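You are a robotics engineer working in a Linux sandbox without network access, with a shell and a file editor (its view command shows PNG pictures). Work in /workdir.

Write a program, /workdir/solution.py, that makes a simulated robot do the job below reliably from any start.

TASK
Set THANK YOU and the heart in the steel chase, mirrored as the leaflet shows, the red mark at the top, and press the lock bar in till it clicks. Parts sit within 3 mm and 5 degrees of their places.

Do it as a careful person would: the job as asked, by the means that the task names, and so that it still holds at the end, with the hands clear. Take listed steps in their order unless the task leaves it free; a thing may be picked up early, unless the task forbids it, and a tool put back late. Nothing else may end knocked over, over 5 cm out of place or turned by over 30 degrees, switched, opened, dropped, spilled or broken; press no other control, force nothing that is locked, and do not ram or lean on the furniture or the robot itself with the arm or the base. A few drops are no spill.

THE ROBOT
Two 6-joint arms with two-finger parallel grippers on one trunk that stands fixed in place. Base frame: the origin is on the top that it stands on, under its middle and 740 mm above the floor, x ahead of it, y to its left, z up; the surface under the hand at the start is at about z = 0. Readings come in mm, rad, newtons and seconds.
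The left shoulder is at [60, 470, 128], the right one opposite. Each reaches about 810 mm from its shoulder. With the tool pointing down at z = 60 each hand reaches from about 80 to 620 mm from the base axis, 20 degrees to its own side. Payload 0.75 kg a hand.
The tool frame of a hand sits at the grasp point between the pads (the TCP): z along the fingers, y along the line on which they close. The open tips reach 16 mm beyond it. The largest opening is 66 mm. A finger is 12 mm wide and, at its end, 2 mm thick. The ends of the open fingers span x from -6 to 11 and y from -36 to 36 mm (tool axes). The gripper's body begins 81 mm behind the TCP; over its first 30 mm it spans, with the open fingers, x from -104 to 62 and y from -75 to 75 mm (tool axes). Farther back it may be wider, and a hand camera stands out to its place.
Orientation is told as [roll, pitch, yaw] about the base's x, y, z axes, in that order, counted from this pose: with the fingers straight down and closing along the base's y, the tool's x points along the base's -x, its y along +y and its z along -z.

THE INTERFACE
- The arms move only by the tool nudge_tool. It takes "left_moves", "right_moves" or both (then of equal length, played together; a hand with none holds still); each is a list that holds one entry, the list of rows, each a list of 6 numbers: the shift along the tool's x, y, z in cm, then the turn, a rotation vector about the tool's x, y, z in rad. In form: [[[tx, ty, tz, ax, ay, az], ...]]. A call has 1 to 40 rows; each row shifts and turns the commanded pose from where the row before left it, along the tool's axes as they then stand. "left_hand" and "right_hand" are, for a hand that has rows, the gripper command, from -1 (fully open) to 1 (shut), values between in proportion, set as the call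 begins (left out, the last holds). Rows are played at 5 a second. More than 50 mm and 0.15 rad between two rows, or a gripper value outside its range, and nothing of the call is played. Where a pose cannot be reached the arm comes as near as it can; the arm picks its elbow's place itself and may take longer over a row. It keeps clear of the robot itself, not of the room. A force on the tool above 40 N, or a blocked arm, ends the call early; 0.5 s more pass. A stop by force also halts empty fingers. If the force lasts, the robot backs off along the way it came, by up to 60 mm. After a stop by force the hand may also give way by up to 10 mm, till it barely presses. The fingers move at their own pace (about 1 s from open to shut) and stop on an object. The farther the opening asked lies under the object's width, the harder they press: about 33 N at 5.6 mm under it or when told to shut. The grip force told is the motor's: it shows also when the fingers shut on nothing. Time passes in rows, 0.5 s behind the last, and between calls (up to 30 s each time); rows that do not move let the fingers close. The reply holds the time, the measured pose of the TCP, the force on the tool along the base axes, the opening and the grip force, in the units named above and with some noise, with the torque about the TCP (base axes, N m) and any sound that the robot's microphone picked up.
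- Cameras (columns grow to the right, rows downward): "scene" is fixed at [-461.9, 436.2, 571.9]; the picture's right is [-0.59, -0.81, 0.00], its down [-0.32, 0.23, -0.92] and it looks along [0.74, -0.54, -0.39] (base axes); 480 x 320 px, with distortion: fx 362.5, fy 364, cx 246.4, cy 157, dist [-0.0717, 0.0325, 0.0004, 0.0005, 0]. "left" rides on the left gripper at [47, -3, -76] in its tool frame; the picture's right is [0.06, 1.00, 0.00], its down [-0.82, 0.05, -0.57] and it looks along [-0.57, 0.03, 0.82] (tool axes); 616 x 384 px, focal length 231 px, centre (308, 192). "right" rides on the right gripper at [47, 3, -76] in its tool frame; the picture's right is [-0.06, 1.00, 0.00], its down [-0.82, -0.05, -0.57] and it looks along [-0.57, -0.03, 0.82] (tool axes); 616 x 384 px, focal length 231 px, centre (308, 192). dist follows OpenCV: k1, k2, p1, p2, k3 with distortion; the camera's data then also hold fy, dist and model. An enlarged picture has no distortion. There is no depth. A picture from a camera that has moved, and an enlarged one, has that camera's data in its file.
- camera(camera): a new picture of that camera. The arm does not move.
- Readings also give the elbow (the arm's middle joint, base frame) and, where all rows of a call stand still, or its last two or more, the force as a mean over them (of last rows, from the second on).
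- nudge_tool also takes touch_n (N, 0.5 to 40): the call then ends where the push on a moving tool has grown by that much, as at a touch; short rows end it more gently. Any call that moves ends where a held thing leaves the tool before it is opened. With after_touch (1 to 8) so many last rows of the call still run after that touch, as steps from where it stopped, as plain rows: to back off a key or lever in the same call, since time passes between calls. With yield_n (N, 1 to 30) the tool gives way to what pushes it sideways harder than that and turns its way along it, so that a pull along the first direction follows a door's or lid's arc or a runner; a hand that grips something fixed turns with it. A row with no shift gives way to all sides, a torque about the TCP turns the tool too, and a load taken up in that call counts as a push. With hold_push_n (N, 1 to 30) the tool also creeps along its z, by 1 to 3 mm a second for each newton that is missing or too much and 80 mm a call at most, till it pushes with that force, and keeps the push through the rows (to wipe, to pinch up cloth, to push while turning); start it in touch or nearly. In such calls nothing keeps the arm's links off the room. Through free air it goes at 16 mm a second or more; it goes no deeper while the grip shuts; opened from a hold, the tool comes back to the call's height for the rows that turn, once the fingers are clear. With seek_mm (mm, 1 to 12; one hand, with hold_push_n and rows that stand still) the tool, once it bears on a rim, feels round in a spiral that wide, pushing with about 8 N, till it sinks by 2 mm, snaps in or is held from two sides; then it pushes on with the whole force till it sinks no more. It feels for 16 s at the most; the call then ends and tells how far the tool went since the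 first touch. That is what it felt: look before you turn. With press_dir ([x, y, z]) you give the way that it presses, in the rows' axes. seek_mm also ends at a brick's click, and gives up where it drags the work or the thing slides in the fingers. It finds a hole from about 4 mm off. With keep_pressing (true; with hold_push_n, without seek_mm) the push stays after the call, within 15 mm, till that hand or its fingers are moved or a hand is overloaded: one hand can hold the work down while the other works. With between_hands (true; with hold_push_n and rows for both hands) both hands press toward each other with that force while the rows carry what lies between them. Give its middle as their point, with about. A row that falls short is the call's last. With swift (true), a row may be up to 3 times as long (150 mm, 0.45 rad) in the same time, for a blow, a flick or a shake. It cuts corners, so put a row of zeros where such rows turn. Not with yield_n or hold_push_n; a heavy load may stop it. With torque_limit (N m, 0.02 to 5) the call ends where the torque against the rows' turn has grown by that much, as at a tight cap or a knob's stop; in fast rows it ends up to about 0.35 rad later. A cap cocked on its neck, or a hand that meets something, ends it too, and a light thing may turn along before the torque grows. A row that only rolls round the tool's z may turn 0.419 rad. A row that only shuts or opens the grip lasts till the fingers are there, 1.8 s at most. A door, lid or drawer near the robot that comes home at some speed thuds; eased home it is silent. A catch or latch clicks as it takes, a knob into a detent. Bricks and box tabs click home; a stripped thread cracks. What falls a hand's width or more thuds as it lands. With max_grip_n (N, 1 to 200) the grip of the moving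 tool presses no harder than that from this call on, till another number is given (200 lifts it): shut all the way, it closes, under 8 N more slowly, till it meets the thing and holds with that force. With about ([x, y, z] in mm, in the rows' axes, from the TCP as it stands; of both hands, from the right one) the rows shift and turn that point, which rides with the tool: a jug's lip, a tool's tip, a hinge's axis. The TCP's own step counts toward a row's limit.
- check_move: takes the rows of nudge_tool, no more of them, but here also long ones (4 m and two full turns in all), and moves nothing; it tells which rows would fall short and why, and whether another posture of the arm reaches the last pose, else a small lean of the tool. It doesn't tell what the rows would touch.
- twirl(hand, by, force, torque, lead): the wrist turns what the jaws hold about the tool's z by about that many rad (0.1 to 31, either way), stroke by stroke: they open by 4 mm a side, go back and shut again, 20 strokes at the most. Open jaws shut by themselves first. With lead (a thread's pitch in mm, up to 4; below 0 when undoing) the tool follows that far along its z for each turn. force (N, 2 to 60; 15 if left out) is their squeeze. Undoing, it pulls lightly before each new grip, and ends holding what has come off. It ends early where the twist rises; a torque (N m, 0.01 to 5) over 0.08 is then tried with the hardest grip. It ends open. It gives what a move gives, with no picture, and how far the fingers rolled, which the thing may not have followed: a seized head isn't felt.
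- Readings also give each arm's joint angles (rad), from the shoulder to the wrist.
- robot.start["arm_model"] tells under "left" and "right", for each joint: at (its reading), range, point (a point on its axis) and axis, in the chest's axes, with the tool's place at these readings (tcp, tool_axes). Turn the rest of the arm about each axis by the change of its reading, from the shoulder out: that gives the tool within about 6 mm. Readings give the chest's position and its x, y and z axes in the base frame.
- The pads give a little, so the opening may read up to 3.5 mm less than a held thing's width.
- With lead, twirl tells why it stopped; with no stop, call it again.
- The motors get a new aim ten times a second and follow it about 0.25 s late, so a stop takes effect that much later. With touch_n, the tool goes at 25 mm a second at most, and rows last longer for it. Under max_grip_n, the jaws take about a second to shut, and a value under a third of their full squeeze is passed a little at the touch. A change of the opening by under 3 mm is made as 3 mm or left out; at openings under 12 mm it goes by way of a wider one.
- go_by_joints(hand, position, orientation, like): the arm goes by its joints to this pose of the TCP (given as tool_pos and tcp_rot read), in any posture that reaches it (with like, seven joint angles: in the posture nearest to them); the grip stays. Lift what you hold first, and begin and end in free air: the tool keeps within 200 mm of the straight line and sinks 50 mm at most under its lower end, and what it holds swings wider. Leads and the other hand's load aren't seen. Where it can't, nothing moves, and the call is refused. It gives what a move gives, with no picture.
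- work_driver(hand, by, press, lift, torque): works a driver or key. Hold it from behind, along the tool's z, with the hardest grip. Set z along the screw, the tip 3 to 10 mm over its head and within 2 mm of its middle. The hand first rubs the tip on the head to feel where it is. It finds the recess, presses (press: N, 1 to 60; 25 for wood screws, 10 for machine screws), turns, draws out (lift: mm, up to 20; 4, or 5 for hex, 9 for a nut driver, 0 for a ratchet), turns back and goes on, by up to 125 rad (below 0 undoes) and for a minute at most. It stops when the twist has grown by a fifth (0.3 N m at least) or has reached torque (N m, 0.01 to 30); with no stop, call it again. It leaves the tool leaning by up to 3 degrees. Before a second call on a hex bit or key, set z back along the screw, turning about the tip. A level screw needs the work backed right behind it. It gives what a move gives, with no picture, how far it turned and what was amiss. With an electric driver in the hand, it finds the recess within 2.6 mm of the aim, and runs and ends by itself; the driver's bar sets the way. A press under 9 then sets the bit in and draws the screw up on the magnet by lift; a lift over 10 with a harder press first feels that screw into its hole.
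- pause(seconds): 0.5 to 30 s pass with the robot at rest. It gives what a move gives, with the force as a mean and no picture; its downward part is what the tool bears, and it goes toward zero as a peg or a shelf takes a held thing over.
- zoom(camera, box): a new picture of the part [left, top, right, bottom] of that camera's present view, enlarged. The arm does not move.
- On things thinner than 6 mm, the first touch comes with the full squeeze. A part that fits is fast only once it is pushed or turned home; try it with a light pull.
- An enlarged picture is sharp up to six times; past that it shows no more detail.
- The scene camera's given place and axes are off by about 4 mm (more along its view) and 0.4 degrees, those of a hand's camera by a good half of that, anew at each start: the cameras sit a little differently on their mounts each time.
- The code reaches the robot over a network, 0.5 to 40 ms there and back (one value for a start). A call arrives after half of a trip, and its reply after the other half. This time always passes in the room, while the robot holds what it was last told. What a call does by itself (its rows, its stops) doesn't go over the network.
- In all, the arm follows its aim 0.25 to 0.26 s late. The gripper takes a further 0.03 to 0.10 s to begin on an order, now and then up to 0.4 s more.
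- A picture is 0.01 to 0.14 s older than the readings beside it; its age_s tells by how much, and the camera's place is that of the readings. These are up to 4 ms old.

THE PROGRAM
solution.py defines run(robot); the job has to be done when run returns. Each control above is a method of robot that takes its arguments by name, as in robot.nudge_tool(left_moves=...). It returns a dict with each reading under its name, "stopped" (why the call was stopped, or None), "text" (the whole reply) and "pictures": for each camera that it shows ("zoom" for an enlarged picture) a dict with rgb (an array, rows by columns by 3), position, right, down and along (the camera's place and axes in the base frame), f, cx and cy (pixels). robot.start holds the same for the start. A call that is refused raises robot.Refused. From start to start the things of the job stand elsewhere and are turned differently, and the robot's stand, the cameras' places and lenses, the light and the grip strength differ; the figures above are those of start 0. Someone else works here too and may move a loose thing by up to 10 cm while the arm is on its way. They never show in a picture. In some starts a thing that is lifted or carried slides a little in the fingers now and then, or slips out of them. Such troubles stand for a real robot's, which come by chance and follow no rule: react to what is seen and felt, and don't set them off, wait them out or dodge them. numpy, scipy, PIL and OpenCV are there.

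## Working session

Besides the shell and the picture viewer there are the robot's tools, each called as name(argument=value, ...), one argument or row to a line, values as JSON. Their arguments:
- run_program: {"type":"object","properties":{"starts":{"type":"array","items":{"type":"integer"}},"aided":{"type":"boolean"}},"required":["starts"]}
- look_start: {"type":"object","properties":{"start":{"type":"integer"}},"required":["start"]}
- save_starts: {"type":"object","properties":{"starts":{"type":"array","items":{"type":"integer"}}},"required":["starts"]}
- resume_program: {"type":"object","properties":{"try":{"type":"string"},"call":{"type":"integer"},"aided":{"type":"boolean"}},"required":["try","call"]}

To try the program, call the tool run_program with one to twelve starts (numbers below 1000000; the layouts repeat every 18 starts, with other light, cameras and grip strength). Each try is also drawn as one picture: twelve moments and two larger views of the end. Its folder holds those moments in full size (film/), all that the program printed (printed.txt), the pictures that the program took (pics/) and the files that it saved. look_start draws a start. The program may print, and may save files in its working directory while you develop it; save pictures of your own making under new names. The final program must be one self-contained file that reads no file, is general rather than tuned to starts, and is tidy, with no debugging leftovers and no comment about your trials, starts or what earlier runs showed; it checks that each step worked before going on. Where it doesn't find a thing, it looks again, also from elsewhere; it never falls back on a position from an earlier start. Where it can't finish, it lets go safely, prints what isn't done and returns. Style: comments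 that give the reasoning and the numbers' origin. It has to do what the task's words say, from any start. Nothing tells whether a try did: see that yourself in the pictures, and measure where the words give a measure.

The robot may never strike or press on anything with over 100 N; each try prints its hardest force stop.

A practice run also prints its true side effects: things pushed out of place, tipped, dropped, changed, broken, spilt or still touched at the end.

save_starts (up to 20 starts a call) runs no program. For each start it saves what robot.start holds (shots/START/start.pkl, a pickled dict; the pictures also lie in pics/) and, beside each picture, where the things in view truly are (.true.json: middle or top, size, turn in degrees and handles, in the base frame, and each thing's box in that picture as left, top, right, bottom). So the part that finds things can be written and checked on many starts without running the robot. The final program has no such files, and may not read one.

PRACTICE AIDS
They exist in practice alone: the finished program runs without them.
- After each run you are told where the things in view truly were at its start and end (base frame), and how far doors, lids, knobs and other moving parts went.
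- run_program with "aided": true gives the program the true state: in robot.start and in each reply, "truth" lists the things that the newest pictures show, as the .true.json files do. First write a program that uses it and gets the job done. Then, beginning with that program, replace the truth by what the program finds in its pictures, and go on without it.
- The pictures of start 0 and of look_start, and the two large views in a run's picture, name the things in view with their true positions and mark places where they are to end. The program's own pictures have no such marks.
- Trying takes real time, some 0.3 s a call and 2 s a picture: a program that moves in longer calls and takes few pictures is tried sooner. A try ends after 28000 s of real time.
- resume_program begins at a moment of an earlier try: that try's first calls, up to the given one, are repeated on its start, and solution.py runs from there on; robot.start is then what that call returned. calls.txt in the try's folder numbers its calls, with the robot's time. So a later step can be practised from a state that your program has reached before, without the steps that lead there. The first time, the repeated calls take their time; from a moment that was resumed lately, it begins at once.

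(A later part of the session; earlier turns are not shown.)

```bash
cd /workdir; cat src/30_vision.py
```

```text
# ----------------------------------------------------------------------------
# Vision: a shape's edges are laid over a picture and pulled onto the edges there.
# ----------------------------------------------------------------------------

# A fitted pose, its covariance, the share of the edges in view that the picture bears
# out, and the length (mm) of the edges in view.
Fit = namedtuple("Fit", "pose cov score seen")
NO_FIT = Fit(np.eye(4), np.eye(6), 0.0, 0.0)

# Fixed draws from a normal distribution, with which a pose's uncertainty is searched.
DRAWS = np.random.default_rng(0).normal(size=(900, 6)) * np.linspace(0, 1.5, 900)[:, None] ** 0.3


def sample(image, pixels):
    """The image between its pixels; pixels is any stack of (column, row)."""
    flat = pixels.reshape(len(pixels), -1, 2).astype(np.float32)
    values = cv2.remap(image, flat, None, cv2.INTER_LINEAR, borderMode=cv2.BORDER_REPLICATE)
    return values.reshape(pixels.shape[:-1] + image.shape[2:])


class Picture:
    """A hand-camera picture with the camera's pose; the hand's own fingers are masked."""

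    def __init__(self, data, motors, pose, fingers):
        self.motors, self.pose, self.f = motors, pose, data["f"]
        self.centre = np.array([data["cx"], data["cy"]]) - 0.5
        self.lab = cv2.cvtColor(data["rgb"].astype(np.float32) / 255, cv2.COLOR_RGB2Lab)
        self.chroma = norm(self.lab[..., 1:], axis=2)
        # Type is both dark and grey; wood, even in shade, and the mat are neither.
        self.light = cv2.GaussianBlur(self.lab[..., 0] + 0.8 * self.chroma, (0, 0), 0.5)
        self.blurs = {}
        self.mask = np.zeros(self.chroma.shape, np.uint8)
        for points in fingers:
            outline = cv2.convexHull(np.round(self.project(points)).astype(np.int32))
            cv2.fillConvexPoly(self.mask, outline, 1)
            cv2.polylines(self.mask, [outline], True, 1, round(self.f / 40))

    def blurred(self, sigma):
        sigma = round(sigma * 4) / 4
        if sigma not in self.blurs:
            self.blurs[sigma] = cv2.GaussianBlur(self.lab, (0, 0), sigma)
        return self.blurs[sigma]

    def project(self, points):
        local = (points - self.pose[:3, 3]) @ self.pose[:3, :3]
        return local[..., :2] / np.maximum(local[..., 2:], 1) * self.f + self.centre

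    def rays(self, pixels):
        flat = (np.asarray(pixels) - self.centre) / self.f
        return unit(np.insert(flat, 2, 1, axis=-1)) @ self.pose[:3, :3].T

    def on_level(self, pixels, height):
        """Where the pixels' rays meet a level plane; far away for rays that don't go down."""
        rays = self.rays(pixels)
        return self.pose[:3, 3] + rays * (self.pose[2, 3] - height) / np.maximum(-rays[..., 2:], 0.01)

    def clear(self, pixels, shape=None):
        """Which pixels are within the picture and, unless these are sought, off the fingers."""
        inside = ((pixels > 2) & (pixels < np.array(self.mask.shape[::-1]) - 3)).all(-1)
        return inside & ((sample(self.mask, pixels) == 0) | isinstance(shape, Fingers))

    def scale(self, point):
        """Pixels per mm at a point."""
        return self.f / max((point - self.pose[:3, 3]) @ self.pose[:3, 2], 20)


def behind(points, eye, things):
    """Which points are hidden from the eye by the boxes of the (shape, pose) pairs."""
    hidden = np.zeros(len(points), bool)
    for shape, pose in things:
        start = apply(inv(pose), points)
        way = apply(inv(pose), [eye]) - start + 1e-9
        for low, high in shape.boxes:       # shrunk, so that a box's own edges stay in view
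            a, b = (low + 0.4 - start) / way, (high - 0.4 - start) / way
            enter, leave = np.minimum(a, b).max(1), np.maximum(a, b).min(1)
            hidden |= (leave > np.maximum(enter, 0)) & (enter < 1)
    return hidden


def edges_in_view(pic, shape, pose, others):
    edges = shape.edges
    to_eye = apply(inv(pose), [pic.pose[:3, 3]]) - edges[:, :3]
    a, b = (to_eye * edges[:, 6:9]).sum(1) > 0, (to_eye * edges[:, 9:12]).sum(1) > 0
    edges = edges[np.where(edges[:, 12] > 0, a & b, a | b)]
    return edges[~behind(apply(pose, edges[:, :3]), pic.pose[:3, 3], [(shape, pose), *others])]


def edge_pixels(pic, edges, pose):
    """The edge points in the picture, and the unit normals there (to the edges' right)."""
    pixels = pic.project(apply(pose, edges[:, :3]))
    along = unit(pic.project(apply(pose, edges[:, :3] + 0.01 * edges[:, 3:6])) - pixels + 1e-12)
    return pixels, along[..., ::-1] * (-1, 1)


def find_edges(pic, pixels, normals, dark, reach):
    """Along each normal, the offset and contrast of the best edge within reach pixels."""
    step = max(reach / 8, 0.4)
    offsets = np.arange(-10, 11) * step
    across = pixels[:, None, None] + offsets[:, None, None] * normals[:, None, None]
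    along = np.arange(-1, 2)[:, None] * (normals[:, ::-1] * (1, -1))[:, None, None]
    profile = sample(pic.blurred(max(0.75, 0.8 * step)), across + along * max(1, step)).mean(2)
    slope = (profile[:, 2:] - profile[:, :-2]) / (2 * min(step, 1))
    contrast = norm(slope, axis=2)
    # The type's edges count only where they run from dark to light.
    contrast = np.where(dark[:, None] > 0, np.maximum(slope[..., 0], 0), contrast)
    before, peak, after = contrast[:, :-2], contrast[:, 1:-1], contrast[:, 2:]
    merit = np.sqrt(peak) * np.exp(-0.5 * (offsets[2:-2] / reach) ** 2)
    merit *= (peak >= before) & (peak > after)
    best = np.arange(len(pixels)), merit.argmax(1)
    bend = np.minimum(before[best] - 2 * peak[best] + after[best], -1e-6)
    fine = np.clip(0.5 * (before[best] - after[best]) / bend, -1, 1)
    return offsets[2:-2][best[1]] + step * fine, peak[best] * (merit[best] > 0)


def refine(pic, shape, pose, prior, cov, others=(), reach=3.0):
    """Robust least squares on the edges from pose on, held by the prior and its covariance.

    reach is how far (mm) the edges are looked for at first; it shrinks to half a mm.
    """
    scale, stiffness = pic.scale(pose[:3, 3]), inv(cov)
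    last = max(2.0, 0.5 * scale)
    for window in np.geomspace(max(reach * scale, last), last, 5):
        edges = edges_in_view(pic, shape, pose, others)
        if len(edges):
            edges = edges[pic.clear(edge_pixels(pic, edges, pose)[0], shape)]
        if len(edges) < 12:
            return NO_FIT
        pixels, normals = edge_pixels(pic, edges, pose)
        offset, contrast = find_edges(pic, pixels, normals, edges[:, 13], window)
        found = pixels + normals * offset[:, None]
        # Grain gives contrasts up to 0.7; points under 4 px apart tell nothing new.
        trust = np.clip((contrast - 0.7) / 1.5, 0, 1)
        noise = window / 4
        for _ in range(3):
            points = apply(pose, edges[:, :3])
            local = (points - pic.pose[:3, 3]) @ pic.pose[:3, :3]
            error = ((found - pic.project(points)) * normals).sum(1)
            pull = np.c_[normals, -(normals * local[:, :2]).sum(1) / local[:, 2]]
            pull = (pull * pic.f / local[:, 2:]) @ pic.pose[:3, :3].T
            jacobian = np.c_[pull, np.cross(points - pose[:3, 3], pull)]
            weight = trust * min(1, shape.spacing * scale / 4) / (2 * noise) ** 2
            weight = weight / (1 + (error / noise) ** 2) ** 2
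            normal = jacobian.T @ (jacobian * weight[:, None]) + stiffness
            pose = nudged(pose, np.linalg.solve(
                normal, jacobian.T @ (weight * error) + stiffness @ gap(pose, prior)))
    score = (trust * (abs(error) < 0.45 * last)).mean()
    return Fit(pose, inv(normal), score, len(edges) * shape.spacing)


def track(pic, shape, prior, cov, others=()):
    """Find a shape whose pose is roughly known: try poses all over cov, refine the best."""
    edges = edges_in_view(pic, shape, prior, others)
    if len(edges) < 12:
        return NO_FIT
    edges = edges[::1 + len(edges) // 120]
    poses = nudged(prior, DRAWS @ np.linalg.cholesky(cov).T)
    pixels, normals = edge_pixels(pic, edges, poses)
    # The blur bridges the gaps between the tried poses.
    scatter = np.median(norm(pixels - pixels[0], axis=2))
    sigma = np.clip(scatter / 8, 1, 6)
    slopes = [sample(cv2.Sobel(pic.blurred(sigma), -1, *d) * sigma / 8, pixels)
              for d in ((1, 0), (0, 1))]
    square = ((slopes[0] * normals[..., :1] + slopes[1] * normals[..., 1:]) ** 2).sum(2)
    agree = (square / ((slopes[0] ** 2 + slopes[1] ** 2).sum(2) + 8)) ** 2
    merit = np.where(pic.clear(pixels, shape), agree, 0.1).mean(1) - 0.002 * (DRAWS ** 2).sum(1)
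    reach = max(2.0, 3 * sigma / pic.scale(prior[:3, 3]))
    fits = [refine(pic, shape, poses[i], prior, cov, others, reach) for i in np.argsort(-merit)[:4]]
    return max(fits, key=lambda fit: fit.score)


def blots(pic, masks, smallest, largest, on_bench):
    """The pixels of each connected patch of the masks whose size (mm2) and place can be right."""
    for mask in masks:
        count, labels, stats, centres = cv2.connectedComponentsWithStats(
            (mask & (pic.mask == 0)).astype(np.uint8))
        for i in np.flatnonzero(stats[1:, cv2.CC_STAT_AREA] > 15) + 1:
            point = pic.on_level(centres[i], 20)
            area = stats[i, cv2.CC_STAT_AREA] / pic.scale(point) ** 2
            if smallest < area < largest and on_bench(point):
                left, top, width, height = stats[i, :4]
                patch = labels[top:top + height, left:left + width] == i
                yield np.argwhere(patch)[:, ::-1] + (left, top)


def resting(pic, part, rot, pixel, point):
    """The pose with this rotation that shows the part's point at the pixel, lying on the bench."""
    height = BOARD / 2 + (rot @ point)[2] - (part.corners @ rot[2]).min()
    return frame(rot, pic.on_level(pixel, height) - rot @ point)


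def guess_blocks(pic, wanted, on_bench):
    """Name dark blots by their shape, whatever the slant, and guess the blocks' poses.

    The map that gives a type the blot's centre and spread is fixed but for one turn, so
    only that is searched. Its foreshortening tells the slant, up to a mirror image.
    """
    usual = np.median(pic.light[pic.mask == 0])
    levels = [pic.light < usual * share for share in (0.3, 0.42, 0.54, 0.66, 0.78, 0.9)]
    turns = spin(Z, np.arange(0, 360, 6) * DEG)[:, :2, :2] * (1, -1)
    for blot in blots(pic, levels, 40, 1100, on_bench):
        centre, root = blot.mean(0), np.linalg.cholesky(np.cov(blot.T) + np.eye(2) / 12)
        ray = pic.rays(centre)
        per_pixel = (pic.rays(centre + np.eye(2)) - ray).T
        distance = norm(pic.on_level(centre, 22) - pic.pose[:3, 3])
        for part in BLOCKS:
            middle, own_root, grid, share = part.ink
            maps = root @ turns @ inv(own_root)
            sizes = np.linalg.svd(per_pixel @ maps, compute_uv=False) * distance
            maps = maps[(abs(sizes[:, 0] - 1.05) < 0.3) & (sizes[:, 1] > 0.25)]
            if part not in wanted or not len(maps):
                continue
            seen = sample(pic.light, centre + (grid - middle) @ maps.swapaxes(1, 2))
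            likeness = -unit(seen - seen.mean(1, keepdims=True) + 1e-6) @ share
            if likeness.max() < 0.55:
                continue
            flat = per_pixel @ maps[likeness.argmax()]
            _, (long, short), (_, slant) = np.linalg.svd(flat, full_matrices=False)
            depth = np.outer(ray, slant) * np.sqrt(1 - (short / long) ** 2)
            for axes in (flat / long + depth, flat / long - depth):
                rot = squared(np.c_[axes, np.cross(*axes.T)])
                if rot[2, 2] > -0.4:
                    yield likeness.max(), part, resting(pic, part, rot, centre, np.r_[middle, FACE])


def stretch(pic, blot, height):
    """A blot's direction and length on a level plane, and the pixel of its middle."""
    points = pic.on_level(blot, height)[:, :2].astype(np.float32)
    centre, (a, b), angle = cv2.minAreaRect(points)
    return (angle + 90 * (b > a)) * DEG, max(a, b), pic.project(np.r_[centre, height])


def red_blots(pic, on_bench):
    """The lock bar's handle and the chase's mark are the only strong red on the bench."""
    a, b = pic.lab[..., 1], pic.lab[..., 2]
    return blots(pic, [(a > 24) & (b < 1.15 * a)], 120, 2000, on_bench)


def guess_spacer(pic, on_bench):
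    """The spacer is a long patch of a brown that is redder than the bench and the blocks."""
    soft = pic.blurred(1)
    hue = np.arctan2(soft[..., 2], soft[..., 1]) / DEG
    masks = [(hue > 15) & (hue < top) & (pic.chroma > 10) for top in (58, 66, 74, 100)]
    for blot in blots(pic, masks, 900, 4000, on_bench):
        yaw, length, pixel = stretch(pic, blot, 15)
        if 95 < length < 135:
            for roll in (0, 90 * DEG):
                rot = (spin(Z, yaw) @ spin(X, roll))[:3, :3]
                yield 1.0, SPACER, resting(pic, SPACER, rot, pixel, SPACER.middle)


def guess_lock(pic, on_bench):
    """From a red patch, the brass body is sought all round: yellow, and 111 mm long."""
    soft = pic.blurred(1)
    yellow = np.clip(soft[..., 2] - abs(soft[..., 1]), 0, 45)
    body = np.mgrid[-50:50:21j, 0:1, 5.5:6].reshape(3, -1).T
    for blot in red_blots(pic, on_bench):
        for roll in (0, 94 * DEG):          # on its side it tips onto the handle
            rots = (spin(Z, np.arange(0, 360, 4) * DEG) @ spin(X, roll))[:, :3, :3]
            poses = np.array([resting(pic, LOCK, rot, blot.mean(0), 24.5 * Z) for rot in rots])
            merit = sample(yellow, pic.project(apply(poses, body))).mean(1)
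            if merit.max() > 12:
                yield 1.0, LOCK, poses[merit.argmax()]


def guess_chase(pic, on_bench):
    """The red mark runs along the chase's top wall, 58 mm from its middle."""
    for blot in red_blots(pic, on_bench):
        yaw, _, pixel = stretch(pic, blot, BOARD + RIM)
        for angle in (yaw, yaw + np.pi):
            yield shift(pic.on_level(pixel, BOARD + RIM)) @ spin(Z, angle) @ shift((0, -58, -RIM))


def levelled(part, pose):
    """The pose turned about the part's middle till it rests flat on its lowest face."""
    rot = pose[:3, :3]
    axis = abs(rot[2]).argmax()
    up = rot[:, axis] * np.sign(rot[2, axis])
    if part is LOCK and axis == 1:
        up = unit(up - np.tan(4 * DEG) * rot[:, 2])
    across = np.cross(up, Z)
    rot = turn(across * np.arccos(min(up[2], 1)) / max(norm(across), 1e-9)) @ rot
    return frame(rot, apply(pose, [part.middle])[0] - rot @ part.middle)


def settle(pic, part, guess, others=()):
    """Fit a part from a rough guess: flat on a face, unless a slant fits clearly better."""
    if part.ink:
        free = refine(pic, part, guess, guess, spread(8, 15), others)
    else:
        free = track(pic, part, guess, spread((4, 4, 6), (5, 2, 4)), others)
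    level = levelled(part, free.pose if free.score > 0.5 else guess)
    flat = refine(pic, part, level, level, spread(8, (0.7, 0.7, 15)), others)
    return flat if flat.score > free.score - 0.06 else free


def detect(pic, wanted, on_bench, others=()):
    """The best fit of each wanted part that the picture shows."""
    guesses = list(guess_blocks(pic, wanted, on_bench))
    if SPACER in wanted:
        guesses += guess_spacer(pic, on_bench)
    if LOCK in wanted:
        guesses += guess_lock(pic, on_bench)
    found, tried = {}, []
    for _, part, guess in sorted(guesses, key=lambda guess: -guess[0]):
        steps = [gap(guess, pose) for other, pose in tried if other is part]
        if len(steps) > 5 or any(norm(s[:3]) < 5 and norm(s[3:]) < 0.2 for s in steps):
            continue
        tried.append((part, guess))
        rest = [(other, pose) for other, pose in others if other is not part]
        fit = settle(pic, part, guess, rest)
        if part.name == "H":                # its bar sits 0.55 mm high, which tells its top
            turned = settle(pic, part, fit.pose @ spin(Z, np.pi), rest)
            fit = max(fit, turned, key=lambda fit: fit.score)
        if fit.score > found.get(part, NO_FIT).score:
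            found[part] = fit
    return found
```

```bash
cd /workdir; cat src/40_kin.py
```

```text
# ----------------------------------------------------------------------------
# The arms. Lengths and ranges are those of robot.start["arm_model"]; the six
# angles are waist, shoulder, elbow, forearm roll, wrist pitch and wrist roll.
# ----------------------------------------------------------------------------

UPPER_ARM, FOREARM, HAND = np.array([60.0, 0, 300]), 300.0, 199.8
UPPER, CRANK = norm(UPPER_ARM), np.arctan2(60, 300)
TOOL_DOWN = np.diag([-1.0, 1, -1])      # the tool's axes at roll, pitch and yaw 0


def forward(shoulder, q):
    upper = shift(shoulder) @ spin(Z, q[..., 0]) @ spin(Y, q[..., 1]) @ shift(UPPER_ARM)
    wrist = upper @ spin(Y, q[..., 2]) @ shift(FOREARM * Z)
    return wrist @ spin(Z, q[..., 3]) @ spin(Y, q[..., 4]) @ spin(Z, q[..., 5]) @ shift(HAND * Z)


def backward(shoulder, pose):
    """Joint angles, elbow up, for a tool pose; out of reach the elbow comes out straight."""
    wrist = pose[..., :3, 3] - HAND * pose[..., :3, 2] - shoulder
    waist = np.arctan2(wrist[..., 1], wrist[..., 0])
    cosine = ((wrist ** 2).sum(-1) - UPPER ** 2 - FOREARM ** 2) / (2 * UPPER * FOREARM)
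    bend = np.arccos(np.clip(cosine, -1, 1))
    lift = (np.arctan2(norm(wrist[..., :2], axis=-1), wrist[..., 2]) - CRANK
            - np.arctan2(FOREARM * np.sin(bend), UPPER + FOREARM * np.cos(bend)))
    hand = spin(Y, -lift - bend - CRANK) @ spin(Z, -waist) @ pose
    return np.stack([waist, lift, bend + CRANK, np.arctan2(hand[..., 1, 2], hand[..., 0, 2]),
                     np.arccos(np.clip(hand[..., 2, 2], -1, 1)),
                     np.arctan2(hand[..., 2, 1], -hand[..., 2, 0])], -1)


def levers(q):
    """How far (m) the wrist stands out from the shoulder and from the elbow."""
    fore = FOREARM * np.sin(q[..., 1] + q[..., 2])
    return (UPPER * np.sin(q[..., 1] + CRANK) + fore) / 1000, fore / 1000


class Halted(Exception):
    """A move was cut short, so what follows it must be planned anew."""


class Arm:
    """One arm with its camera, moved in true poses although its motors read and follow badly."""

    def __init__(self, robot, side):
        self.robot, self.side, self.reply = robot, side, robot.start
        self.shoulder = np.add(robot.start["arm_model"][side]["point"][1],
                               robot.start["chest position"])
        self.given_mount = inv(self.read_pose()) @ camera_pose(robot.start["pictures"][side])
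        # What the pictures teach: six joint offsets, the sag of shoulder and elbow for each
        # metre of lever, and the camera's true seat on its mount.
        self.errors = np.zeros(14)
        self.goal = self.motors()           # the joint angles last aimed at
        self.command = None                 # the commanded pose; None while it isn't known
        self.drag = np.zeros(6)             # each joint's last direction, from -1 to 1
        self.trim = np.zeros(6)             # what corrections have added to the command
        self.learnt = np.zeros((2, 6))      # this arm's own lag: its middle and half its width

    def read(self, name):
        return self.reply[f"{self.side}_{name}"]

    def read_pose(self):
        rot = Rotation.from_euler("xyz", self.read("tcp_rot")).as_matrix()
        return frame(rot @ TOOL_DOWN, self.read("tool_pos"))

    def motors(self):
        return backward(self.shoulder, self.read_pose())

    @staticmethod
    def offsets(q, errors):
        sag = np.stack(levers(q), -1) * errors[..., 6:8]
        return errors[..., :6] + sag @ np.eye(6)[1:3]

    def pose_at(self, q, errors=None):
        """The true tool pose at these motor angles."""
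        return forward(self.shoulder, q + self.offsets(q, self.errors if errors is None else errors))

    def motors_for(self, pose):
        q = backward(self.shoulder, pose)
        return q - self.offsets(q - self.errors[:6], self.errors)

    def mount(self, errors=None):
        """The camera's true pose in the tool's frame."""
        return nudged(self.given_mount, (self.errors if errors is None else errors)[..., 8:])

    @property
    def pose(self):
        return self.pose_at(self.motors())

    @property
    def aim(self):
        return self.pose_at(self.goal)

    @property
    def opening(self):
        return self.read("gripper_width")

    def strain(self, pose):
        """What a tool pose costs: infinite out of range, more as the arm nears full stretch."""
        q = self.motors_for(pose)
        stretch = norm(pose[..., :3, 3] - HAND * pose[..., :3, 2] - self.shoulder, axis=-1)
        # The ranges are cut by about 0.1 rad, which leaves room for the lag and for corrections.
        fine = ((q > (-2.0, -1.2, 0.55, -1.6, 0.4, -2.85))
                & (q < (2.0, 1.12, 2.75, 1.6, 2.1, 2.85))).all(-1)
        fine &= norm(pose[..., :2, 3] - self.shoulder[:2], axis=-1) > 170
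        cost = (np.maximum(stretch - 530, 0) / 35) ** 2 + np.maximum(abs(q[..., 5]) - 2.5, 0) * 3
        return np.where(fine, cost, np.inf)

    def lag(self, q, drag):
        """How far (rad) each joint rests behind its command after moving in direction drag.

        Fitted to free moves to and fro: the shoulder, which bears the most, lags by up to 25 mm.
        """
        lever = levers(q)[0]
        middle = np.array([0, -50 * lever, -6, 0, -2, 0]) / 1000 + self.learnt[0]
        width = np.array([2, 11 + 19 * lever, 7, 2, 3, 3]) / 1000 + self.learnt[1]
        return middle + width * drag

    def play(self, angles, opening=None, rest=2):
        """Send the joints through these angles, one set a row, with their lag made up for."""
        if self.command is None:
            self.anchor()
        commands = [self.command]
        for q in angles:
            self.drag = np.clip(self.drag + (q - self.goal) / 0.0015, -1, 1)
            self.trim *= np.exp(-abs(q - self.goal)[:3].max() / 0.15)
            self.goal = q
            commands.append(forward(self.shoulder, q + self.lag(q, self.drag) + self.trim))
        self.command = commands[-1]
        rows = as_rows(commands) + [[0.0] * 6] * rest
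        grip = {} if opening is None else {f"{self.side}_hand": float(1 - opening / 33)}
        for first in range(0, len(rows), 40):
            self.reply = self.robot.nudge_tool(**{f"{self.side}_moves": [rows[first:first + 40]]},
                                               **grip)
            if self.reply["stopped"]:
                self.command, self.goal = None, self.motors()
                raise Halted(self.reply["stopped"])

    def anchor(self):
        """Rows are relative, so make the command known: give one pose outright, a little higher."""
        before = self.motors()
        pose = shift(25 * Z) @ self.read_pose()
        self.reply = self.robot.go_by_joints(
            hand=self.side, position=pose[:3, 3].tolist(), like=self.read("joint angles"),
            orientation=Rotation.from_matrix(pose[:3, :3] @ TOOL_DOWN).as_euler("xyz").tolist())
        self.command, self.goal = pose, self.motors()
        self.drag, self.trim = np.sign(self.goal - before), np.zeros(6)

    def between(self, start, end, count):
        """Poses on the straight line; the hand turns the way its joints can, however far."""
        poses = self.pose_at(np.linspace(*self.motors_for(np.array([start, end])), count + 1))
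        poses[:, :3, 3] = np.linspace(start[:3, 3], end[:3, 3], count + 1)
        return poses[1:]

    def go(self, *poses, pace=35.0, opening=None, rest=2):
        """Move through the poses, by at most pace mm and 0.13 rad a row."""
        if self.command is None:
            self.anchor()
        angles, start = [], self.aim
        for end in poses:
            swing = norm(np.diff(self.motors_for(np.array([start, end])), axis=0))
            count = int(max(norm(gap(start, end)[:3]) / pace, swing / 0.13)) + 1
            angles += list(self.motors_for(self.between(start, end, count)))
            start = end
        self.play(angles, opening, rest)

    def arrive(self, *poses, within=1.0, **options):
        """Go, then correct by the readings till the tool is within so many mm. Free air only."""
        before = self.motors()
        self.go(*poses, **options)
        miss = self.goal - self.motors()
        moved = abs(self.goal - before) > 0.02
        self.learnt += 0.1 * moved * np.clip(miss, -0.01, 0.01) * np.array([np.ones(6), self.drag])
        for _ in range(4):
            error = gap(self.pose, self.aim)
            if norm(error[:3]) < within and norm(error[3:]) < within * DEG:
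                break
            miss = np.clip(self.goal - self.motors(), -0.02, 0.02)
            self.drag = np.clip(self.drag + miss / 0.0015, -1, 1)
            self.trim += miss
            self.play([self.goal])

    def grip(self, opening):
        """Open to so many mm, or shut; the fingers take a second for their whole stroke."""
        self.play([], opening, rest=3 + int(abs(opening - self.opening) / 13))

    def picture(self, target=None, span=None):
        """A picture, enlarged to show span mm from top to bottom round the target, if given."""
        if target is None:
            data = self.robot.camera(camera=self.side)["pictures"][self.side]
        else:
            whole = self.robot.start["pictures"][self.side]
            size = np.array(whole["rgb"].shape[1::-1])
            local = apply(inv(self.pose @ self.mount()), [target])[0]
            part = size * np.clip(span * whole["f"] / local[2] / size[1], 1 / 5, 1)
            corner = np.clip(local[:2] / local[2] * whole["f"] + (size - part) / 2, 0, size - part)
            box = np.round(np.r_[corner, corner + part]).astype(int).tolist()
            data = self.robot.zoom(camera=self.side, box=box)["pictures"]["zoom"]
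        # The arm creeps, so the picture's own data tell best where the motors stood.
        q = backward(self.shoulder, camera_pose(data) @ inv(self.given_mount))
        tool = self.pose_at(q)
        return Picture(data, q, tool @ self.mount(),
                       [apply(tool, finger_hull(self.opening, side)) for side in (1, -1)])


def camera_pose(data):
    return frame(squared(np.c_[data["right"], data["down"], data["along"]]), data["position"])


def as_rows(poses):
    """Rows for nudge_tool that lead through the poses; a turn too large for one row is split."""
    rows = []
    for start, end in zip(poses, poses[1:]):
        step = gap(start, end)
        count = int(max(norm(step[:3]) / 49, norm(step[3:]) / 0.148)) + 1
        for pose in nudged(start, np.outer(np.arange(count) / count, step)):
            rows.append(np.r_[step[:3] @ pose[:3, :3] / 10, step[3:] @ pose[:3, :3]] / count)
    return [row.tolist() for row in rows]


class Calibration:
    """A Kalman filter over both arms' errors and the chase's pose.

    The readings are off by up to 11 mm and 4 degrees, nearly all of it fixed joint offsets.
    Views of the level chase from several sides reveal them, and each later view keeps the
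    estimate true where the work is being done.
    """

    def __init__(self, arms):
        self.state = np.zeros(34)
        self.slots = {arm: slice(6 + 14 * i, 20 + 14 * i) for i, arm in enumerate(arms)}
        for arm, slot in self.slots.items():
            arm.errors = self.state[slot]
        one_arm = np.r_[[0.025] * 6, [0.02] * 2, [2.5] * 3, [0.005] * 3]
        self.cov = np.diag(np.r_[np.zeros(6), one_arm, one_arm] ** 2)
        self.first_chase = None

    def start_chase(self, pose):
        """Begin anew from a rough pose of the chase, which lies level on the board."""
        self.first_chase = shift((*pose[:2, 3], BOARD)) @ spin(Z, np.arctan2(pose[1, 0], pose[0, 0]))
        self.state[:6], self.cov[:6], self.cov[:, :6] = 0, 0, 0
        self.cov[:6, :6] = spread((10, 10, 0.7), (0.05, 0.05, 3))

    @property
    def chase(self):
        return nudged(self.first_chase, self.state[:6])

    def update(self, arm, pic, shape, seen_from_camera, others=()):
        """Fit a shape whose pose in the camera follows from the state, and learn from it."""
        poses = pic.pose @ seen_from_camera(self.state + np.eye(35, 34, -1) * 1e-5)
        slopes = gap(poses[0], poses[1:]).T / 1e-5
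        cov = slopes @ self.cov @ slopes.T + spread(0.25, 0.1)
        fit = track(pic, shape, poses[0], cov, others)
        step = gap(poses[0], fit.pose)
        if fit.score < 0.55 or step @ inv(cov) @ step > 60:
            return False
        gain = self.cov @ slopes.T @ inv(cov)
        self.state += gain @ step
        self.cov += gain @ (fit.cov - cov) @ gain.T
        pic.pose = arm.pose_at(pic.motors) @ arm.mount()
        return True

    def see_fingers(self, arm, pic):
        """The fingertips in the picture tell where the camera sits."""
        return self.update(arm, pic, Fingers(arm.opening),
                           lambda states: inv(arm.mount(states[:, self.slots[arm]])))

    def see_chase(self, arm, pic, others=()):
        def seen_from_camera(states):
            errors = states[:, self.slots[arm]]
            camera = arm.pose_at(pic.motors, errors) @ arm.mount(errors)
            return inv(camera) @ nudged(self.first_chase, states[:, :6])

        # The offsets wander a little with posture and load.
        joints = np.arange(34)[self.slots[arm]][:6]
        self.cov[joints, joints] += 0.0007 ** 2
        return self.update(arm, pic, CHASE, seen_from_camera, others)
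```

```bash
cd /workdir; cat src/50_plan.py src/60_job.py; cat dev/hook.py dev/base.py dev/exp2.py
```

```text
# ----------------------------------------------------------------------------
# Room for the hand.
# ----------------------------------------------------------------------------

# The gripper's body as the robot's description gives it, in the tool's frame.
BODY_POINTS = np.mgrid[-104:62:6j, -75:75:5j, -81:-140:2j].reshape(3, -1).T

# The foot of the mast between the arms, and the bench.
FIXTURES = Shape("fixtures", [((-48, -48, 0), (48, 48, 125)), ((-200, -900, -99), (900, 900, 0))], 1)
# The board and the slanted leaflet behind it, in the frame in which the chase was first seen.
BOARD_SHAPE = Shape("board", [((-380, -105, -BOARD), (380, 255, 0))], 1)
LEAFLET = Shape("leaflet", [((-260, 0, 0), (260, 200, 340))], 1)
LEAFLET_STAND = shift((0, 250, -BOARD)) @ spin(X, -34 * DEG)


def hand_points(opening):
    """Points all over the fingers and the gripper's body, in the tool's frame."""
    hulls = np.array([finger_hull(opening, side) for side in (1, -1)])
    shares = np.array([0, 0.07, 0.14, 0.22, 0.32, 0.5, 0.75, 1])[:, None, None, None]
    return np.vstack([(hulls[:, :4] + shares * (hulls[:, 4:] - hulls[:, :4])).reshape(-1, 3),
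                      BODY_POINTS])


def room(points, things):
    """The least distance from the points (... x n x 3) to the things; negative inside one."""
    least = np.full(points.shape[:-2], np.inf)
    for shape, pose in things:
        local = (points - pose[:3, 3]) @ pose[:3, :3]
        for low, high in shape.boxes:
            out = np.maximum(low - local, local - high)
            distance = norm(np.maximum(out, 0), axis=-1) + np.minimum(out.max(-1), 0)
            least = np.minimum(least, distance.min(-1))
    return least


def lean_of(pose):
    """The angle between the fingers and straight down."""
    return np.arccos(np.clip(-pose[..., 2, 2], -1, 1))


def attitudes():
    """Tool rotations to choose views from: every heading, leaning up to 36 degrees any way."""
    leans = [np.zeros(3)] + [lean * DEG * np.array([np.cos(a), np.sin(a), 0])
                             for lean in (12, 24, 36) for a in np.arange(12) * np.pi / 6]
    headings = turn(np.outer(np.arange(24) * np.pi / 12, Z))
    return (turn(leans)[:, None] @ headings @ TOOL_DOWN).reshape(-1, 3, 3)


ATTITUDES = attitudes()
# The fingers hide what lies over 25 degrees off the tool's axis; this is the clear strip's middle.
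SIGHT = np.array([-np.sin(12 * DEG), 0, np.cos(12 * DEG)])


# ----------------------------------------------------------------------------
# The job.
# ----------------------------------------------------------------------------

class Unfinished(Exception):
    """The job can't be carried on."""


def on_bench(point):
    """The part of the bench that the arms work on, short of the leaflet and its pictures."""
    return -20 < point[0] < 560 and abs(point[1]) < 560


class Bench:
    """The arms, and what they have seen of the things on the bench."""

    def __init__(self, robot):
        self.robot = robot
        self.arms = [Arm(robot, "left"), Arm(robot, "right")]
        self.calibration = Calibration(self.arms)
        self.fixtures = [(FIXTURES, np.eye(4))]
        self.poses = {}                     # each part's pose, as last seen
        self.working = None                 # the arm that is not parked

    @property
    def chase(self):
        return self.calibration.chase

    def things(self, but=None):
        """The chase and the parts, as (shape, pose) pairs."""
        chase = [] if self.calibration.first_chase is None else [(CHASE, self.chase)]
        return chase + [(part, pose) for part, pose in self.poses.items() if part is not but]

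    # ---- moving about ----

    def travel(self, arm, goal, load=np.zeros((0, 3)), **options):
        """Go up, across and down; load holds the corners of a held part, in the tool's frame.

        Across, all of the hand and its load passes 14 mm over the highest thing on the bench,
        and no higher, so that a part that slips out hasn't far to fall.
        """
        if self.working not in (arm, None):
            self.park(self.working)
        self.working = arm
        start, points = arm.aim, np.vstack([hand_points(66), load])
        tops = [apply(pose, shape.corners)[:, 2].max() for shape, pose in self.things()]
        over = max([BOARD + FLOOR + FACE] + tops) + 14
        way = np.concatenate([[start], arm.between(start, goal, 12)])
        way[:, 2, 3] += np.maximum(over - apply(way, points)[..., 2].min(1), 0)
        way = [pose for pose, share in zip(way, np.linspace(0, 1, 13))]
        arm.arrive(*way, goal, **options)

    def park(self, arm):
        """Out of the other arm's way, over its own end of the bench."""
        self.working = arm
        self.travel(arm, frame(TOOL_DOWN, (290, 0.9 * arm.shoulder[1], 170)), within=30)
        self.working = None

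    def view(self, target, distance, sight=-Z, arms=None, heading=None):
        """Bring a camera to that distance from the target, looking nearly along sight.

        heading is the wish for the tool's x. Returns the arm, or None if neither gets there.
        """
        best = (np.inf, None, None)
        for arm in arms or self.arms:
            sights = ATTITUDES @ SIGHT
            poses = frame(ATTITUDES, target - distance * sights - ATTITUDES @ arm.mount()[:3, 3])
            cost = 0.3 * arm.strain(poses) + (norm(sights - sight, axis=1) / 0.25) ** 2
            cost += 0.3 * abs(arm.motors_for(poses) - arm.goal).max(1) + (arm is not self.working)
            if heading is not None:
                cost += (norm(ATTITUDES[:, :, 0] - heading, axis=1) / 0.4) ** 2
            points = apply(poses, hand_points(66))
            cost[(room(points, self.fixtures) < 30) | (points[..., 2].min(1) < 65)] = np.inf
            if cost.min() < best[0]:
                best = (cost.min(), arm, poses[cost.argmin()])
        _, arm, pose = best
        if arm:
            self.travel(arm, pose, opening=66, within=30, rest=3)
        return arm

    # ---- finding things ----

    @staticmethod
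    def sweep(near):
        """Points that cover the bench in pictures of 200 by 320 mm, the nearest first."""
        points = np.mgrid[90:450:4j, -375:375:6j, 20:21].reshape(3, -1).T
        return points[np.argsort(norm(points - near, axis=1))]

    def find_chase(self):
        for target in self.sweep((300, 0, 20)):
            arm = self.view(target, 320)
            if arm:
                pic = arm.picture()
                fits = [track(pic, CHASE, guess, spread((4, 4, 8), (2, 2, 6)))
                        for guess in guess_chase(pic, on_bench)]
                fit = max(fits + [NO_FIT], key=lambda fit: fit.score * (fit.seen > 500))
                if fit.score > 0.6 and fit.seen > 500:
                    self.calibration.start_chase(fit.pose)
                    return
        raise Unfinished("the chase was not found")

    def calibrate(self, arm):
        """View the chase with the hand turned and leaning every way."""
        target = apply(self.chase, [RIM * Z])[0]
        out = unit((target - arm.shoulder) * (1, 1, 0))
        across = np.cross(Z, out)
        seen = 0
        for distance, sight, heading in ((290, 0.4 * out, -out), (250, 0.2 * out + 0.4 * across, -across),
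                                         (250, 0.4 * out, out), (250, 0.2 * out - 0.4 * across, across),
                                         (200, 0.1 * out, -out)):
            if self.view(target, distance, unit(sight - Z), [arm], heading):
                seen += self.calibration.see_chase(arm, arm.picture(target, 230))
        if seen < 3:
            raise Unfinished(f"the {arm.side} camera did not make out the chase")

    def begin(self):
        for arm in self.arms:
            self.calibration.see_fingers(arm, arm.picture(apply(arm.pose, [10 * Z])[0], 70))
            self.park(arm)
        self.find_chase()
        for arm in sorted(self.arms, key=lambda arm: arm is not self.working):
            self.calibrate(arm)
        self.fixtures += [(BOARD_SHAPE, self.chase), (LEAFLET, self.chase @ LEAFLET_STAND)]


# ======== development hooks ========
import pickle, time, traceback
np.set_printoptions(suppress=True,linewidth=220,precision=1)
LOG=[];STATS=dict(calls=0,pics=0)
class Spy:
    def __init__(s,r): s._r=r;s.start=r.start;s.Refused=r.Refused;s.truth={t['name']:t for t in r.start.get('truth',[])};s.clock=0
    def __getattr__(s,n):
        f=getattr(s._r,n)
        def g(**k):
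            r=f(**k);STATS['calls']+=1
            if n in('zoom','camera'):STATS['pics']+=1
            s.clock=r.get('clock',s.clock)
            for t in r.get('truth',[]):s.truth[t['name']]=t
            ex=[l for l in r['text'].split('\n') if l and not l.startswith(('left_','right_','chest','clock','left joints','right joints'))]
            if ex and n not in('zoom','camera'):print('   [%d %s]'%(STATS['calls'],n),ex)
            s.last=r
            return r
        return g
_pic=Arm.picture
def picture(s,*a,**k):
    p=_pic(s,*a,**k);r=s.robot.last
    p.n=STATS['calls'];p.data=list(r['pictures'].values())[0]
    LOG.append(dict(kind='pic',n=p.n,h=s.side,data=p.data,q=p.motors,pose=p.pose.copy(),errors=s.errors.copy(),mount=s.given_mount,opening=s.opening,truth=dict(s.robot.truth)))
    return p
Arm.picture=picture
def yaw(M): return np.degrees(np.arctan2(M[1,0],M[0,0]))
def tilt(M): return np.degrees(np.arccos(np.clip(M[2,2],-1,1)))
def ps(M): return '%s y%.1f t%.1f'%(M[:3,3],yaw(M),tilt(M))
U6=np.array([1,1,1,57.3,57.3,57.3])
_track=track;LAST={}
def track(pic,shape,prior,cov,others=()):
    f=_track(pic,shape,prior,cov,others);LAST['fit']=f;LAST['prior']=prior
    LOG.append(dict(kind='fit',n=getattr(pic,'n',0),name=shape.name,cam=pic.pose.copy(),prior=prior,cov=cov,pose=f.pose,score=f.score,others=[(a.name,b) for a,b in others]))
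    return f
_upd=Calibration.update
def update(s,arm,pic,shape,*a):
    ok=_upd(s,arm,pic,shape,*a);f=LAST['fit']
    print(' #%d cal'%pic.n,arm.side,shape.name,ok,'%.2f/%d'%(f.score,f.seen),'innov',gap(LAST['prior'],f.pose)*U6,'' if s.first_chase is None else 'chase '+ps(s.chase))
    return ok
Calibration.update=update
def dump(): pickle.dump(LOG,open('log.pkl','wb'));print(STATS)
import glob,pickle,time,sys,os
for f in sorted(glob.glob('/workdir/src/*.py')): exec(compile(open(f).read(),f,'exec'))
np.set_printoptions(suppress=True,linewidth=200,precision=2)
P={p.name:p for p in PARTS}
TN={('letter %s block'%p.name.lower() if len(p.name)==1 else {'heart':'heart block','spacer':'spacer bar'}.get(p.name,p.name)):p for p in PARTS}
def camT(c): return frame(squared(np.stack([c['right'],c['down'],c['along']],1)),c['position'])
def overlay(im,pic,shape,pose,others=(),col=(255,255,0),label=None):
    e=edges_in_view(pic,shape,pose,others)
    if not len(e): return im
    for d in (-.33,0,.33):
        px=pic.project(apply(pose,e[:,:3]+d*shape.spacing*e[:,3:6]))
        for x,y in np.round(px).astype(int):
            if 0<=x<im.shape[1] and 0<=y<im.shape[0]: im[y,x]=col
    if label: cv2.putText(im,label,(int(np.clip(px[:,0].max(),0,540)),int(np.clip(px[:,1].min(),10,380))),0,0.4,col,1)
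    return im
def maskline(im,pic):
    cs,_=cv2.findContours(pic.mask,cv2.RETR_LIST,cv2.CHAIN_APPROX_NONE);cv2.drawContours(im,cs,-1,(255,0,255),1);return im
def sheet(ims,out,cols=3,scale=1):
    h,w=ims[0].shape[:2];W=np.zeros((h*((len(ims)+cols-1)//cols),w*cols,3),np.uint8)
    for k,i in enumerate(ims):W[h*(k//cols):h*(k//cols)+i.shape[0],w*(k%cols):w*(k%cols)+i.shape[1]]=i
    cv2.imwrite(out,cv2.resize(W,None,fx=scale,fy=scale,interpolation=cv2.INTER_AREA)[...,::-1])
def yaw(M): return np.degrees(np.arctan2(M[1,0],M[0,0]))
def tilt(M): return np.degrees(np.arccos(np.clip(M[2,2],-1,1)))
def run(robot):
    robot=Spy(robot)
    try:
        b=Bench(robot);b.begin()
        for a in b.arms: print(a.side,a.errors*np.r_[[1e3]*8,[1]*3,[1e3]*3],np.sqrt(np.diag(b.calibration.cov))[b.calibration.slots[a]]*np.r_[[1e3]*8,[1]*3,[1e3]*3],a.learnt*1e3)
        pts=np.mgrid[100:440:3j,-360:360:5j,20:21].reshape(3,-1).T
        for t in sorted(pts.tolist(),key=lambda p:(p[1],p[0])):
            a=b.view(np.array(t),320)
            if a: p=a.picture(np.array(t),220);print('survey',t,a.side,p.n,gap(a.pose,a.aim)*U6)
            else: print('no view',t)
    except Exception: traceback.print_exc()
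    dump()
```

```bash
cd /workdir; ls runs; ls runs/008_start2 runs/008_start2/pics | head -50; cat runs/008_start2/printed.txt | cut -c1-220 | head -60; python3 -c "
import pickle
L=pickle.load(open('runs/008_start2/log.pkl','rb'))
p=[e for e in L if e['kind']=='pic'][-1]
for k,v in p['truth'].items(): print(k,v)
"
```

```text
002_start1
003_start0
004_start0
005_start0
006_start0
007_start0
007_start1
007_start2
008_start12
008_start15
008_start2
008_start3
008_start9
runs/008_start2:
calls.txt
film
film.png
log.pkl
pics
printed.txt
solution.py

runs/008_start2/pics:
000_left.json
000_left.png
000_right.json
000_right.png
000_scene.json
000_scene.png
001_zoom.json
001_zoom.png
005_zoom.json
005_zoom.png
011_left.json
011_left.png
014_zoom.json
014_zoom.png
017_zoom.json
017_zoom.png
019_zoom.json
019_zoom.png
023_zoom.json
023_zoom.png
026_zoom.json
026_zoom.png
031_zoom.json
031_zoom.png
034_zoom.json
034_zoom.png
036_zoom.json
036_zoom.png
040_zoom.json
040_zoom.png
043_zoom.json
043_zoom.png
045_zoom.json
045_zoom.png
048_zoom.json
048_zoom.png
050_zoom.json
050_zoom.png
053_zoom.json
053_zoom.png
 #1 cal left fingers True 1.00/118 innov [-2.4  0.4  5.4 -0.1 -0.   0. ] 
 #4 cal right fingers True 1.00/123 innov [ 3.7 -2.2 -1.   0.  -0.1  0. ] 
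 #10 cal left chase True 0.93/1086 innov [ 1.8 -4.9 -2.9  1.  -2.1 -0.8] chase [289.2  50.6   9. ] y-89.6 t0.0
 #12 cal left chase True 0.95/999 innov [-0.1  0.3  3.1 -0.  -0.3  0.1] chase [294.1  44.7   8.9] y-90.7 t0.0
 #14 cal left chase True 0.91/1023 innov [ 1.6  1.2  0.7 -0.1 -0.5  0. ] chase [291.8  48.7   9.1] y-90.1 t0.0
 #17 cal left chase True 0.95/1065 innov [-0.6  0.6 -1.   0.2 -0.1  0. ] chase [292.1  49.6   9.1] y-89.8 t0.0
 #19 cal left chase True 0.81/936 innov [ 0.2  0.5 -0.   0.1  0.1  0. ] chase [291.8  49.3   9.1] y-89.8 t0.0
 #22 cal right chase True 0.90/1110 innov [-2.5 14.2  2.3  1.6 -1.4 -1.8] chase [285.5  46.2   9.1] y-90.9 t0.0
 #24 cal right chase True 0.95/1062 innov [-1.1  0.4  0.4 -0.1 -0.  -0. ] chase [286.8  47.    9.1] y-90.7 t0.0
 #26 cal right chase True 0.79/1083 innov [ 0.2 -0.1 -0.1  0.1 -0.   0. ] chase [287.1  47.1   9. ] y-90.6 t0.0
 #29 cal right chase True 0.93/1029 innov [-0.4 -0.2  0.9  0.1  0.  -0. ] chase [287.1  47.1   9. ] y-90.6 t0.0
 #31 cal right chase True 0.88/915 innov [-0.5 -0.2 -0.1 -0.  -0.  -0. ] chase [287.   46.9   9. ] y-90.6 t0.0
left [ 19.5  -3.1  -9.2 -45.9   7.7   9.6  16.4  -3.3  -2.3  -0.6   5.2  -1.2   1.6   0.6] [ 3.7  9.2  9.5  2.2  4.   8.3 12.  19.5  0.3  0.3  0.3  1.3  1.3  2.3] [[ 0.4  1.7 -0.3 -0.3  0.5 -0.4]
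 [ 1.5 -1.8  1.1  0.8 -0.2  0.8]]
right [-24.9  -9.9   5.7  20.3  32.4 -41.1  11.5   1.2   3.5   2.1  -1.2  -1.1   2.6  -0.6] [ 3.8  7.7  8.6  2.7  3.7  8.3 10.4 19.5  0.3  0.3  0.3  1.4  1.4  2.3] [[ 0.2  0.6 -1.   0.   1.9 -0.7]
 [ 0.1 -0.4 -0.6 -0.1  0.4  0.7]]
survey [100.0, -360.0, 20.0] right 33 [-0.4 -0.8  0.2 -0.6  0.4 -0.1]
survey [270.0, -360.0, 20.0] right 35 [-0.1 -1.  -0.3 -0.   0.2 -0.3]
survey [440.0, -360.0, 20.0] right 37 [-1.3 -1.1 -0.1 -0.3 -0.4  0.2]
survey [100.0, -180.0, 20.0] right 39 [-0.8  0.4  2.3 -0.1  0.1 -0.1]
survey [270.0, -180.0, 20.0] right 41 [ 0.3  0.1  1.5 -0.   0.2 -0.3]
survey [440.0, -180.0, 20.0] right 43 [-1.1 -1.6 -0.6 -0.3  0.3 -0.1]
survey [100.0, 0.0, 20.0] right 45 [ 0.3  0.1  0.3  0.3 -0.1  0.3]
survey [270.0, 0.0, 20.0] right 47 [ 0.7 -0.6  0.5  0.3 -0.1 -0.2]
survey [440.0, 0.0, 20.0] right 49 [ 0.2  0.9  2.2  0.1 -0.1 -0.2]
survey [100.0, 180.0, 20.0] left 53 [ 0.3  0.9  1.3  0.2  0.2 -0. ]
survey [270.0, 180.0, 20.0] left 55 [ 0.2 -1.1  0.3  0.1  0.3 -0. ]
survey [440.0, 180.0, 20.0] left 57 [-0.4 -0.4  0.9  0.  -0.2 -0. ]
survey [100.0, 360.0, 20.0] left 59 [ 0.3  0.1 -1.5 -0.   0.3 -0.3]
survey [270.0, 360.0, 20.0] left 61 [-0.5 -0.6 -0.7 -0.   0.   0.1]
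survey [440.0, 360.0, 20.0] left 63 [-0.8 -0.2  0.5 -0.  -0.1 -0. ]
{'calls': 63, 'pics': 28}
letter t block {'name': 'letter t block', 'centre': [291.0, 369.0, 21.0], 'size': [19.0, 32.0, 23.0], 'yaw': -3.0, 'tilt': 0, 'foot_top_z': [9.0, 32.0]}
letter h block {'name': 'letter h block', 'centre': [451.0, -162.0, 21.0], 'size': [22.0, 32.0, 23.0], 'yaw': -121.0, 'tilt': 0, 'foot_top_z': [9.0, 32.0]}
letter a block {'name': 'letter a block', 'centre': [221.0, -293.0, 21.0], 'size': [25.0, 32.0, 23.0], 'yaw': 135.0, 'tilt': 0, 'foot_top_z': [9.0, 32.0]}
letter n block {'name': 'letter n block', 'centre': [318.0, 266.0, 21.0], 'size': [23.0, 32.0, 23.0], 'yaw': 16.0, 'tilt': 0, 'foot_top_z': [9.0, 32.0]}
letter k block {'name': 'letter k block', 'centre': [150.0, -236.0, 11.0], 'size': [21.0, 32.0, 23.0], 'yaw': -119.0, 'tilt': 90, 'foot_top_z': [0.0, 21.0]}
letter o block {'name': 'letter o block', 'centre': [260.0, 310.0, 21.0], 'size': [24.0, 32.0, 23.0], 'yaw': -150.0, 'tilt': 0, 'foot_top_z': [9.0, 32.0]}
letter u block {'name': 'letter u block', 'centre': [148.0, 61.0, 12.0], 'size': [20.0, 32.0, 23.0], 'yaw': 17.0, 'tilt': 0, 'foot_top_z': [0.0, 23.0]}
heart block {'name': 'heart block', 'centre': [86.0, -64.0, 12.0], 'size': [42.0, 32.0, 23.0], 'yaw': 73.0, 'tilt': 0, 'foot_top_z': [0.0, 23.0]}
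spacer bar {'name': 'spacer bar', 'centre': [425.0, 269.0, 16.0], 'size': [111.0, 18.0, 13.0], 'yaw': 88.0, 'tilt': 0, 'foot_top_z': [9.0, 22.0]}
lock bar {'name': 'lock bar', 'centre': [316.0, -163.0, 16.0], 'size': [111.0, 16.0, 38.0], 'yaw': 125.0, 'tilt': 94, 'foot_top_z': [7.0, 26.0]}
steel chase {'name': 'steel chase', 'centre': [285.0, 50.0, 18.0], 'size': [144.0, 132.0, 17.0], 'yaw': -90.0, 'tilt': 0, 'foot_top_z': [9.0, 26.0]}
wood type board {'name': 'wood type board', 'centre': [360.0, 50.0, 5.0], 'size': [760.0, 360.0, 9.0], 'yaw': -90.0, 'tilt': 0, 'foot_top_z': [0.0, 9.0]}
wood type leaflet {'name': 'wood type leaflet', 'centre': [637.0, 50.0, 133.0], 'size': [420.0, 193.0, 265.0], 'yaw': -90.0, 'tilt': 0, 'foot_top_z': [0.0, 265.0]}
squishy toy {'name': 'squishy toy', 'centre': [300.0, -691.0, 186.0], 'corners': [[306.0, -654.0, 186.0], [260.0, -680.0, 186.0], [296.0, -727.0, 186.0], [340.0, -699.0, 186.0]], 'top_z': 213.0}
coin dish {'name': 'coin dish', 'centre': [450.0, -710.0, 167.0], 'size': [140.0, 100.0, 14.0], 'yaw': 0.0, 'tilt': 0, 'foot_top_z': [160.0, 174.0]}
letter y block {'name': 'letter y block', 'centre': [188.0, 279.0, 21.0], 'size': [24.0, 32.0, 23.0], 'yaw': 54.0, 'tilt': 0, 'foot_top_z': [9.0, 32.0]}
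stamp carousel board {'name': 'stamp carousel board', 'centre': [150.0, 50.0, -239.0], 'size': [760.0, 360.0, 26.0], 'yaw': -90.0, 'tilt': 0, 'foot_top_z': [-252.0, -226.0]}
```

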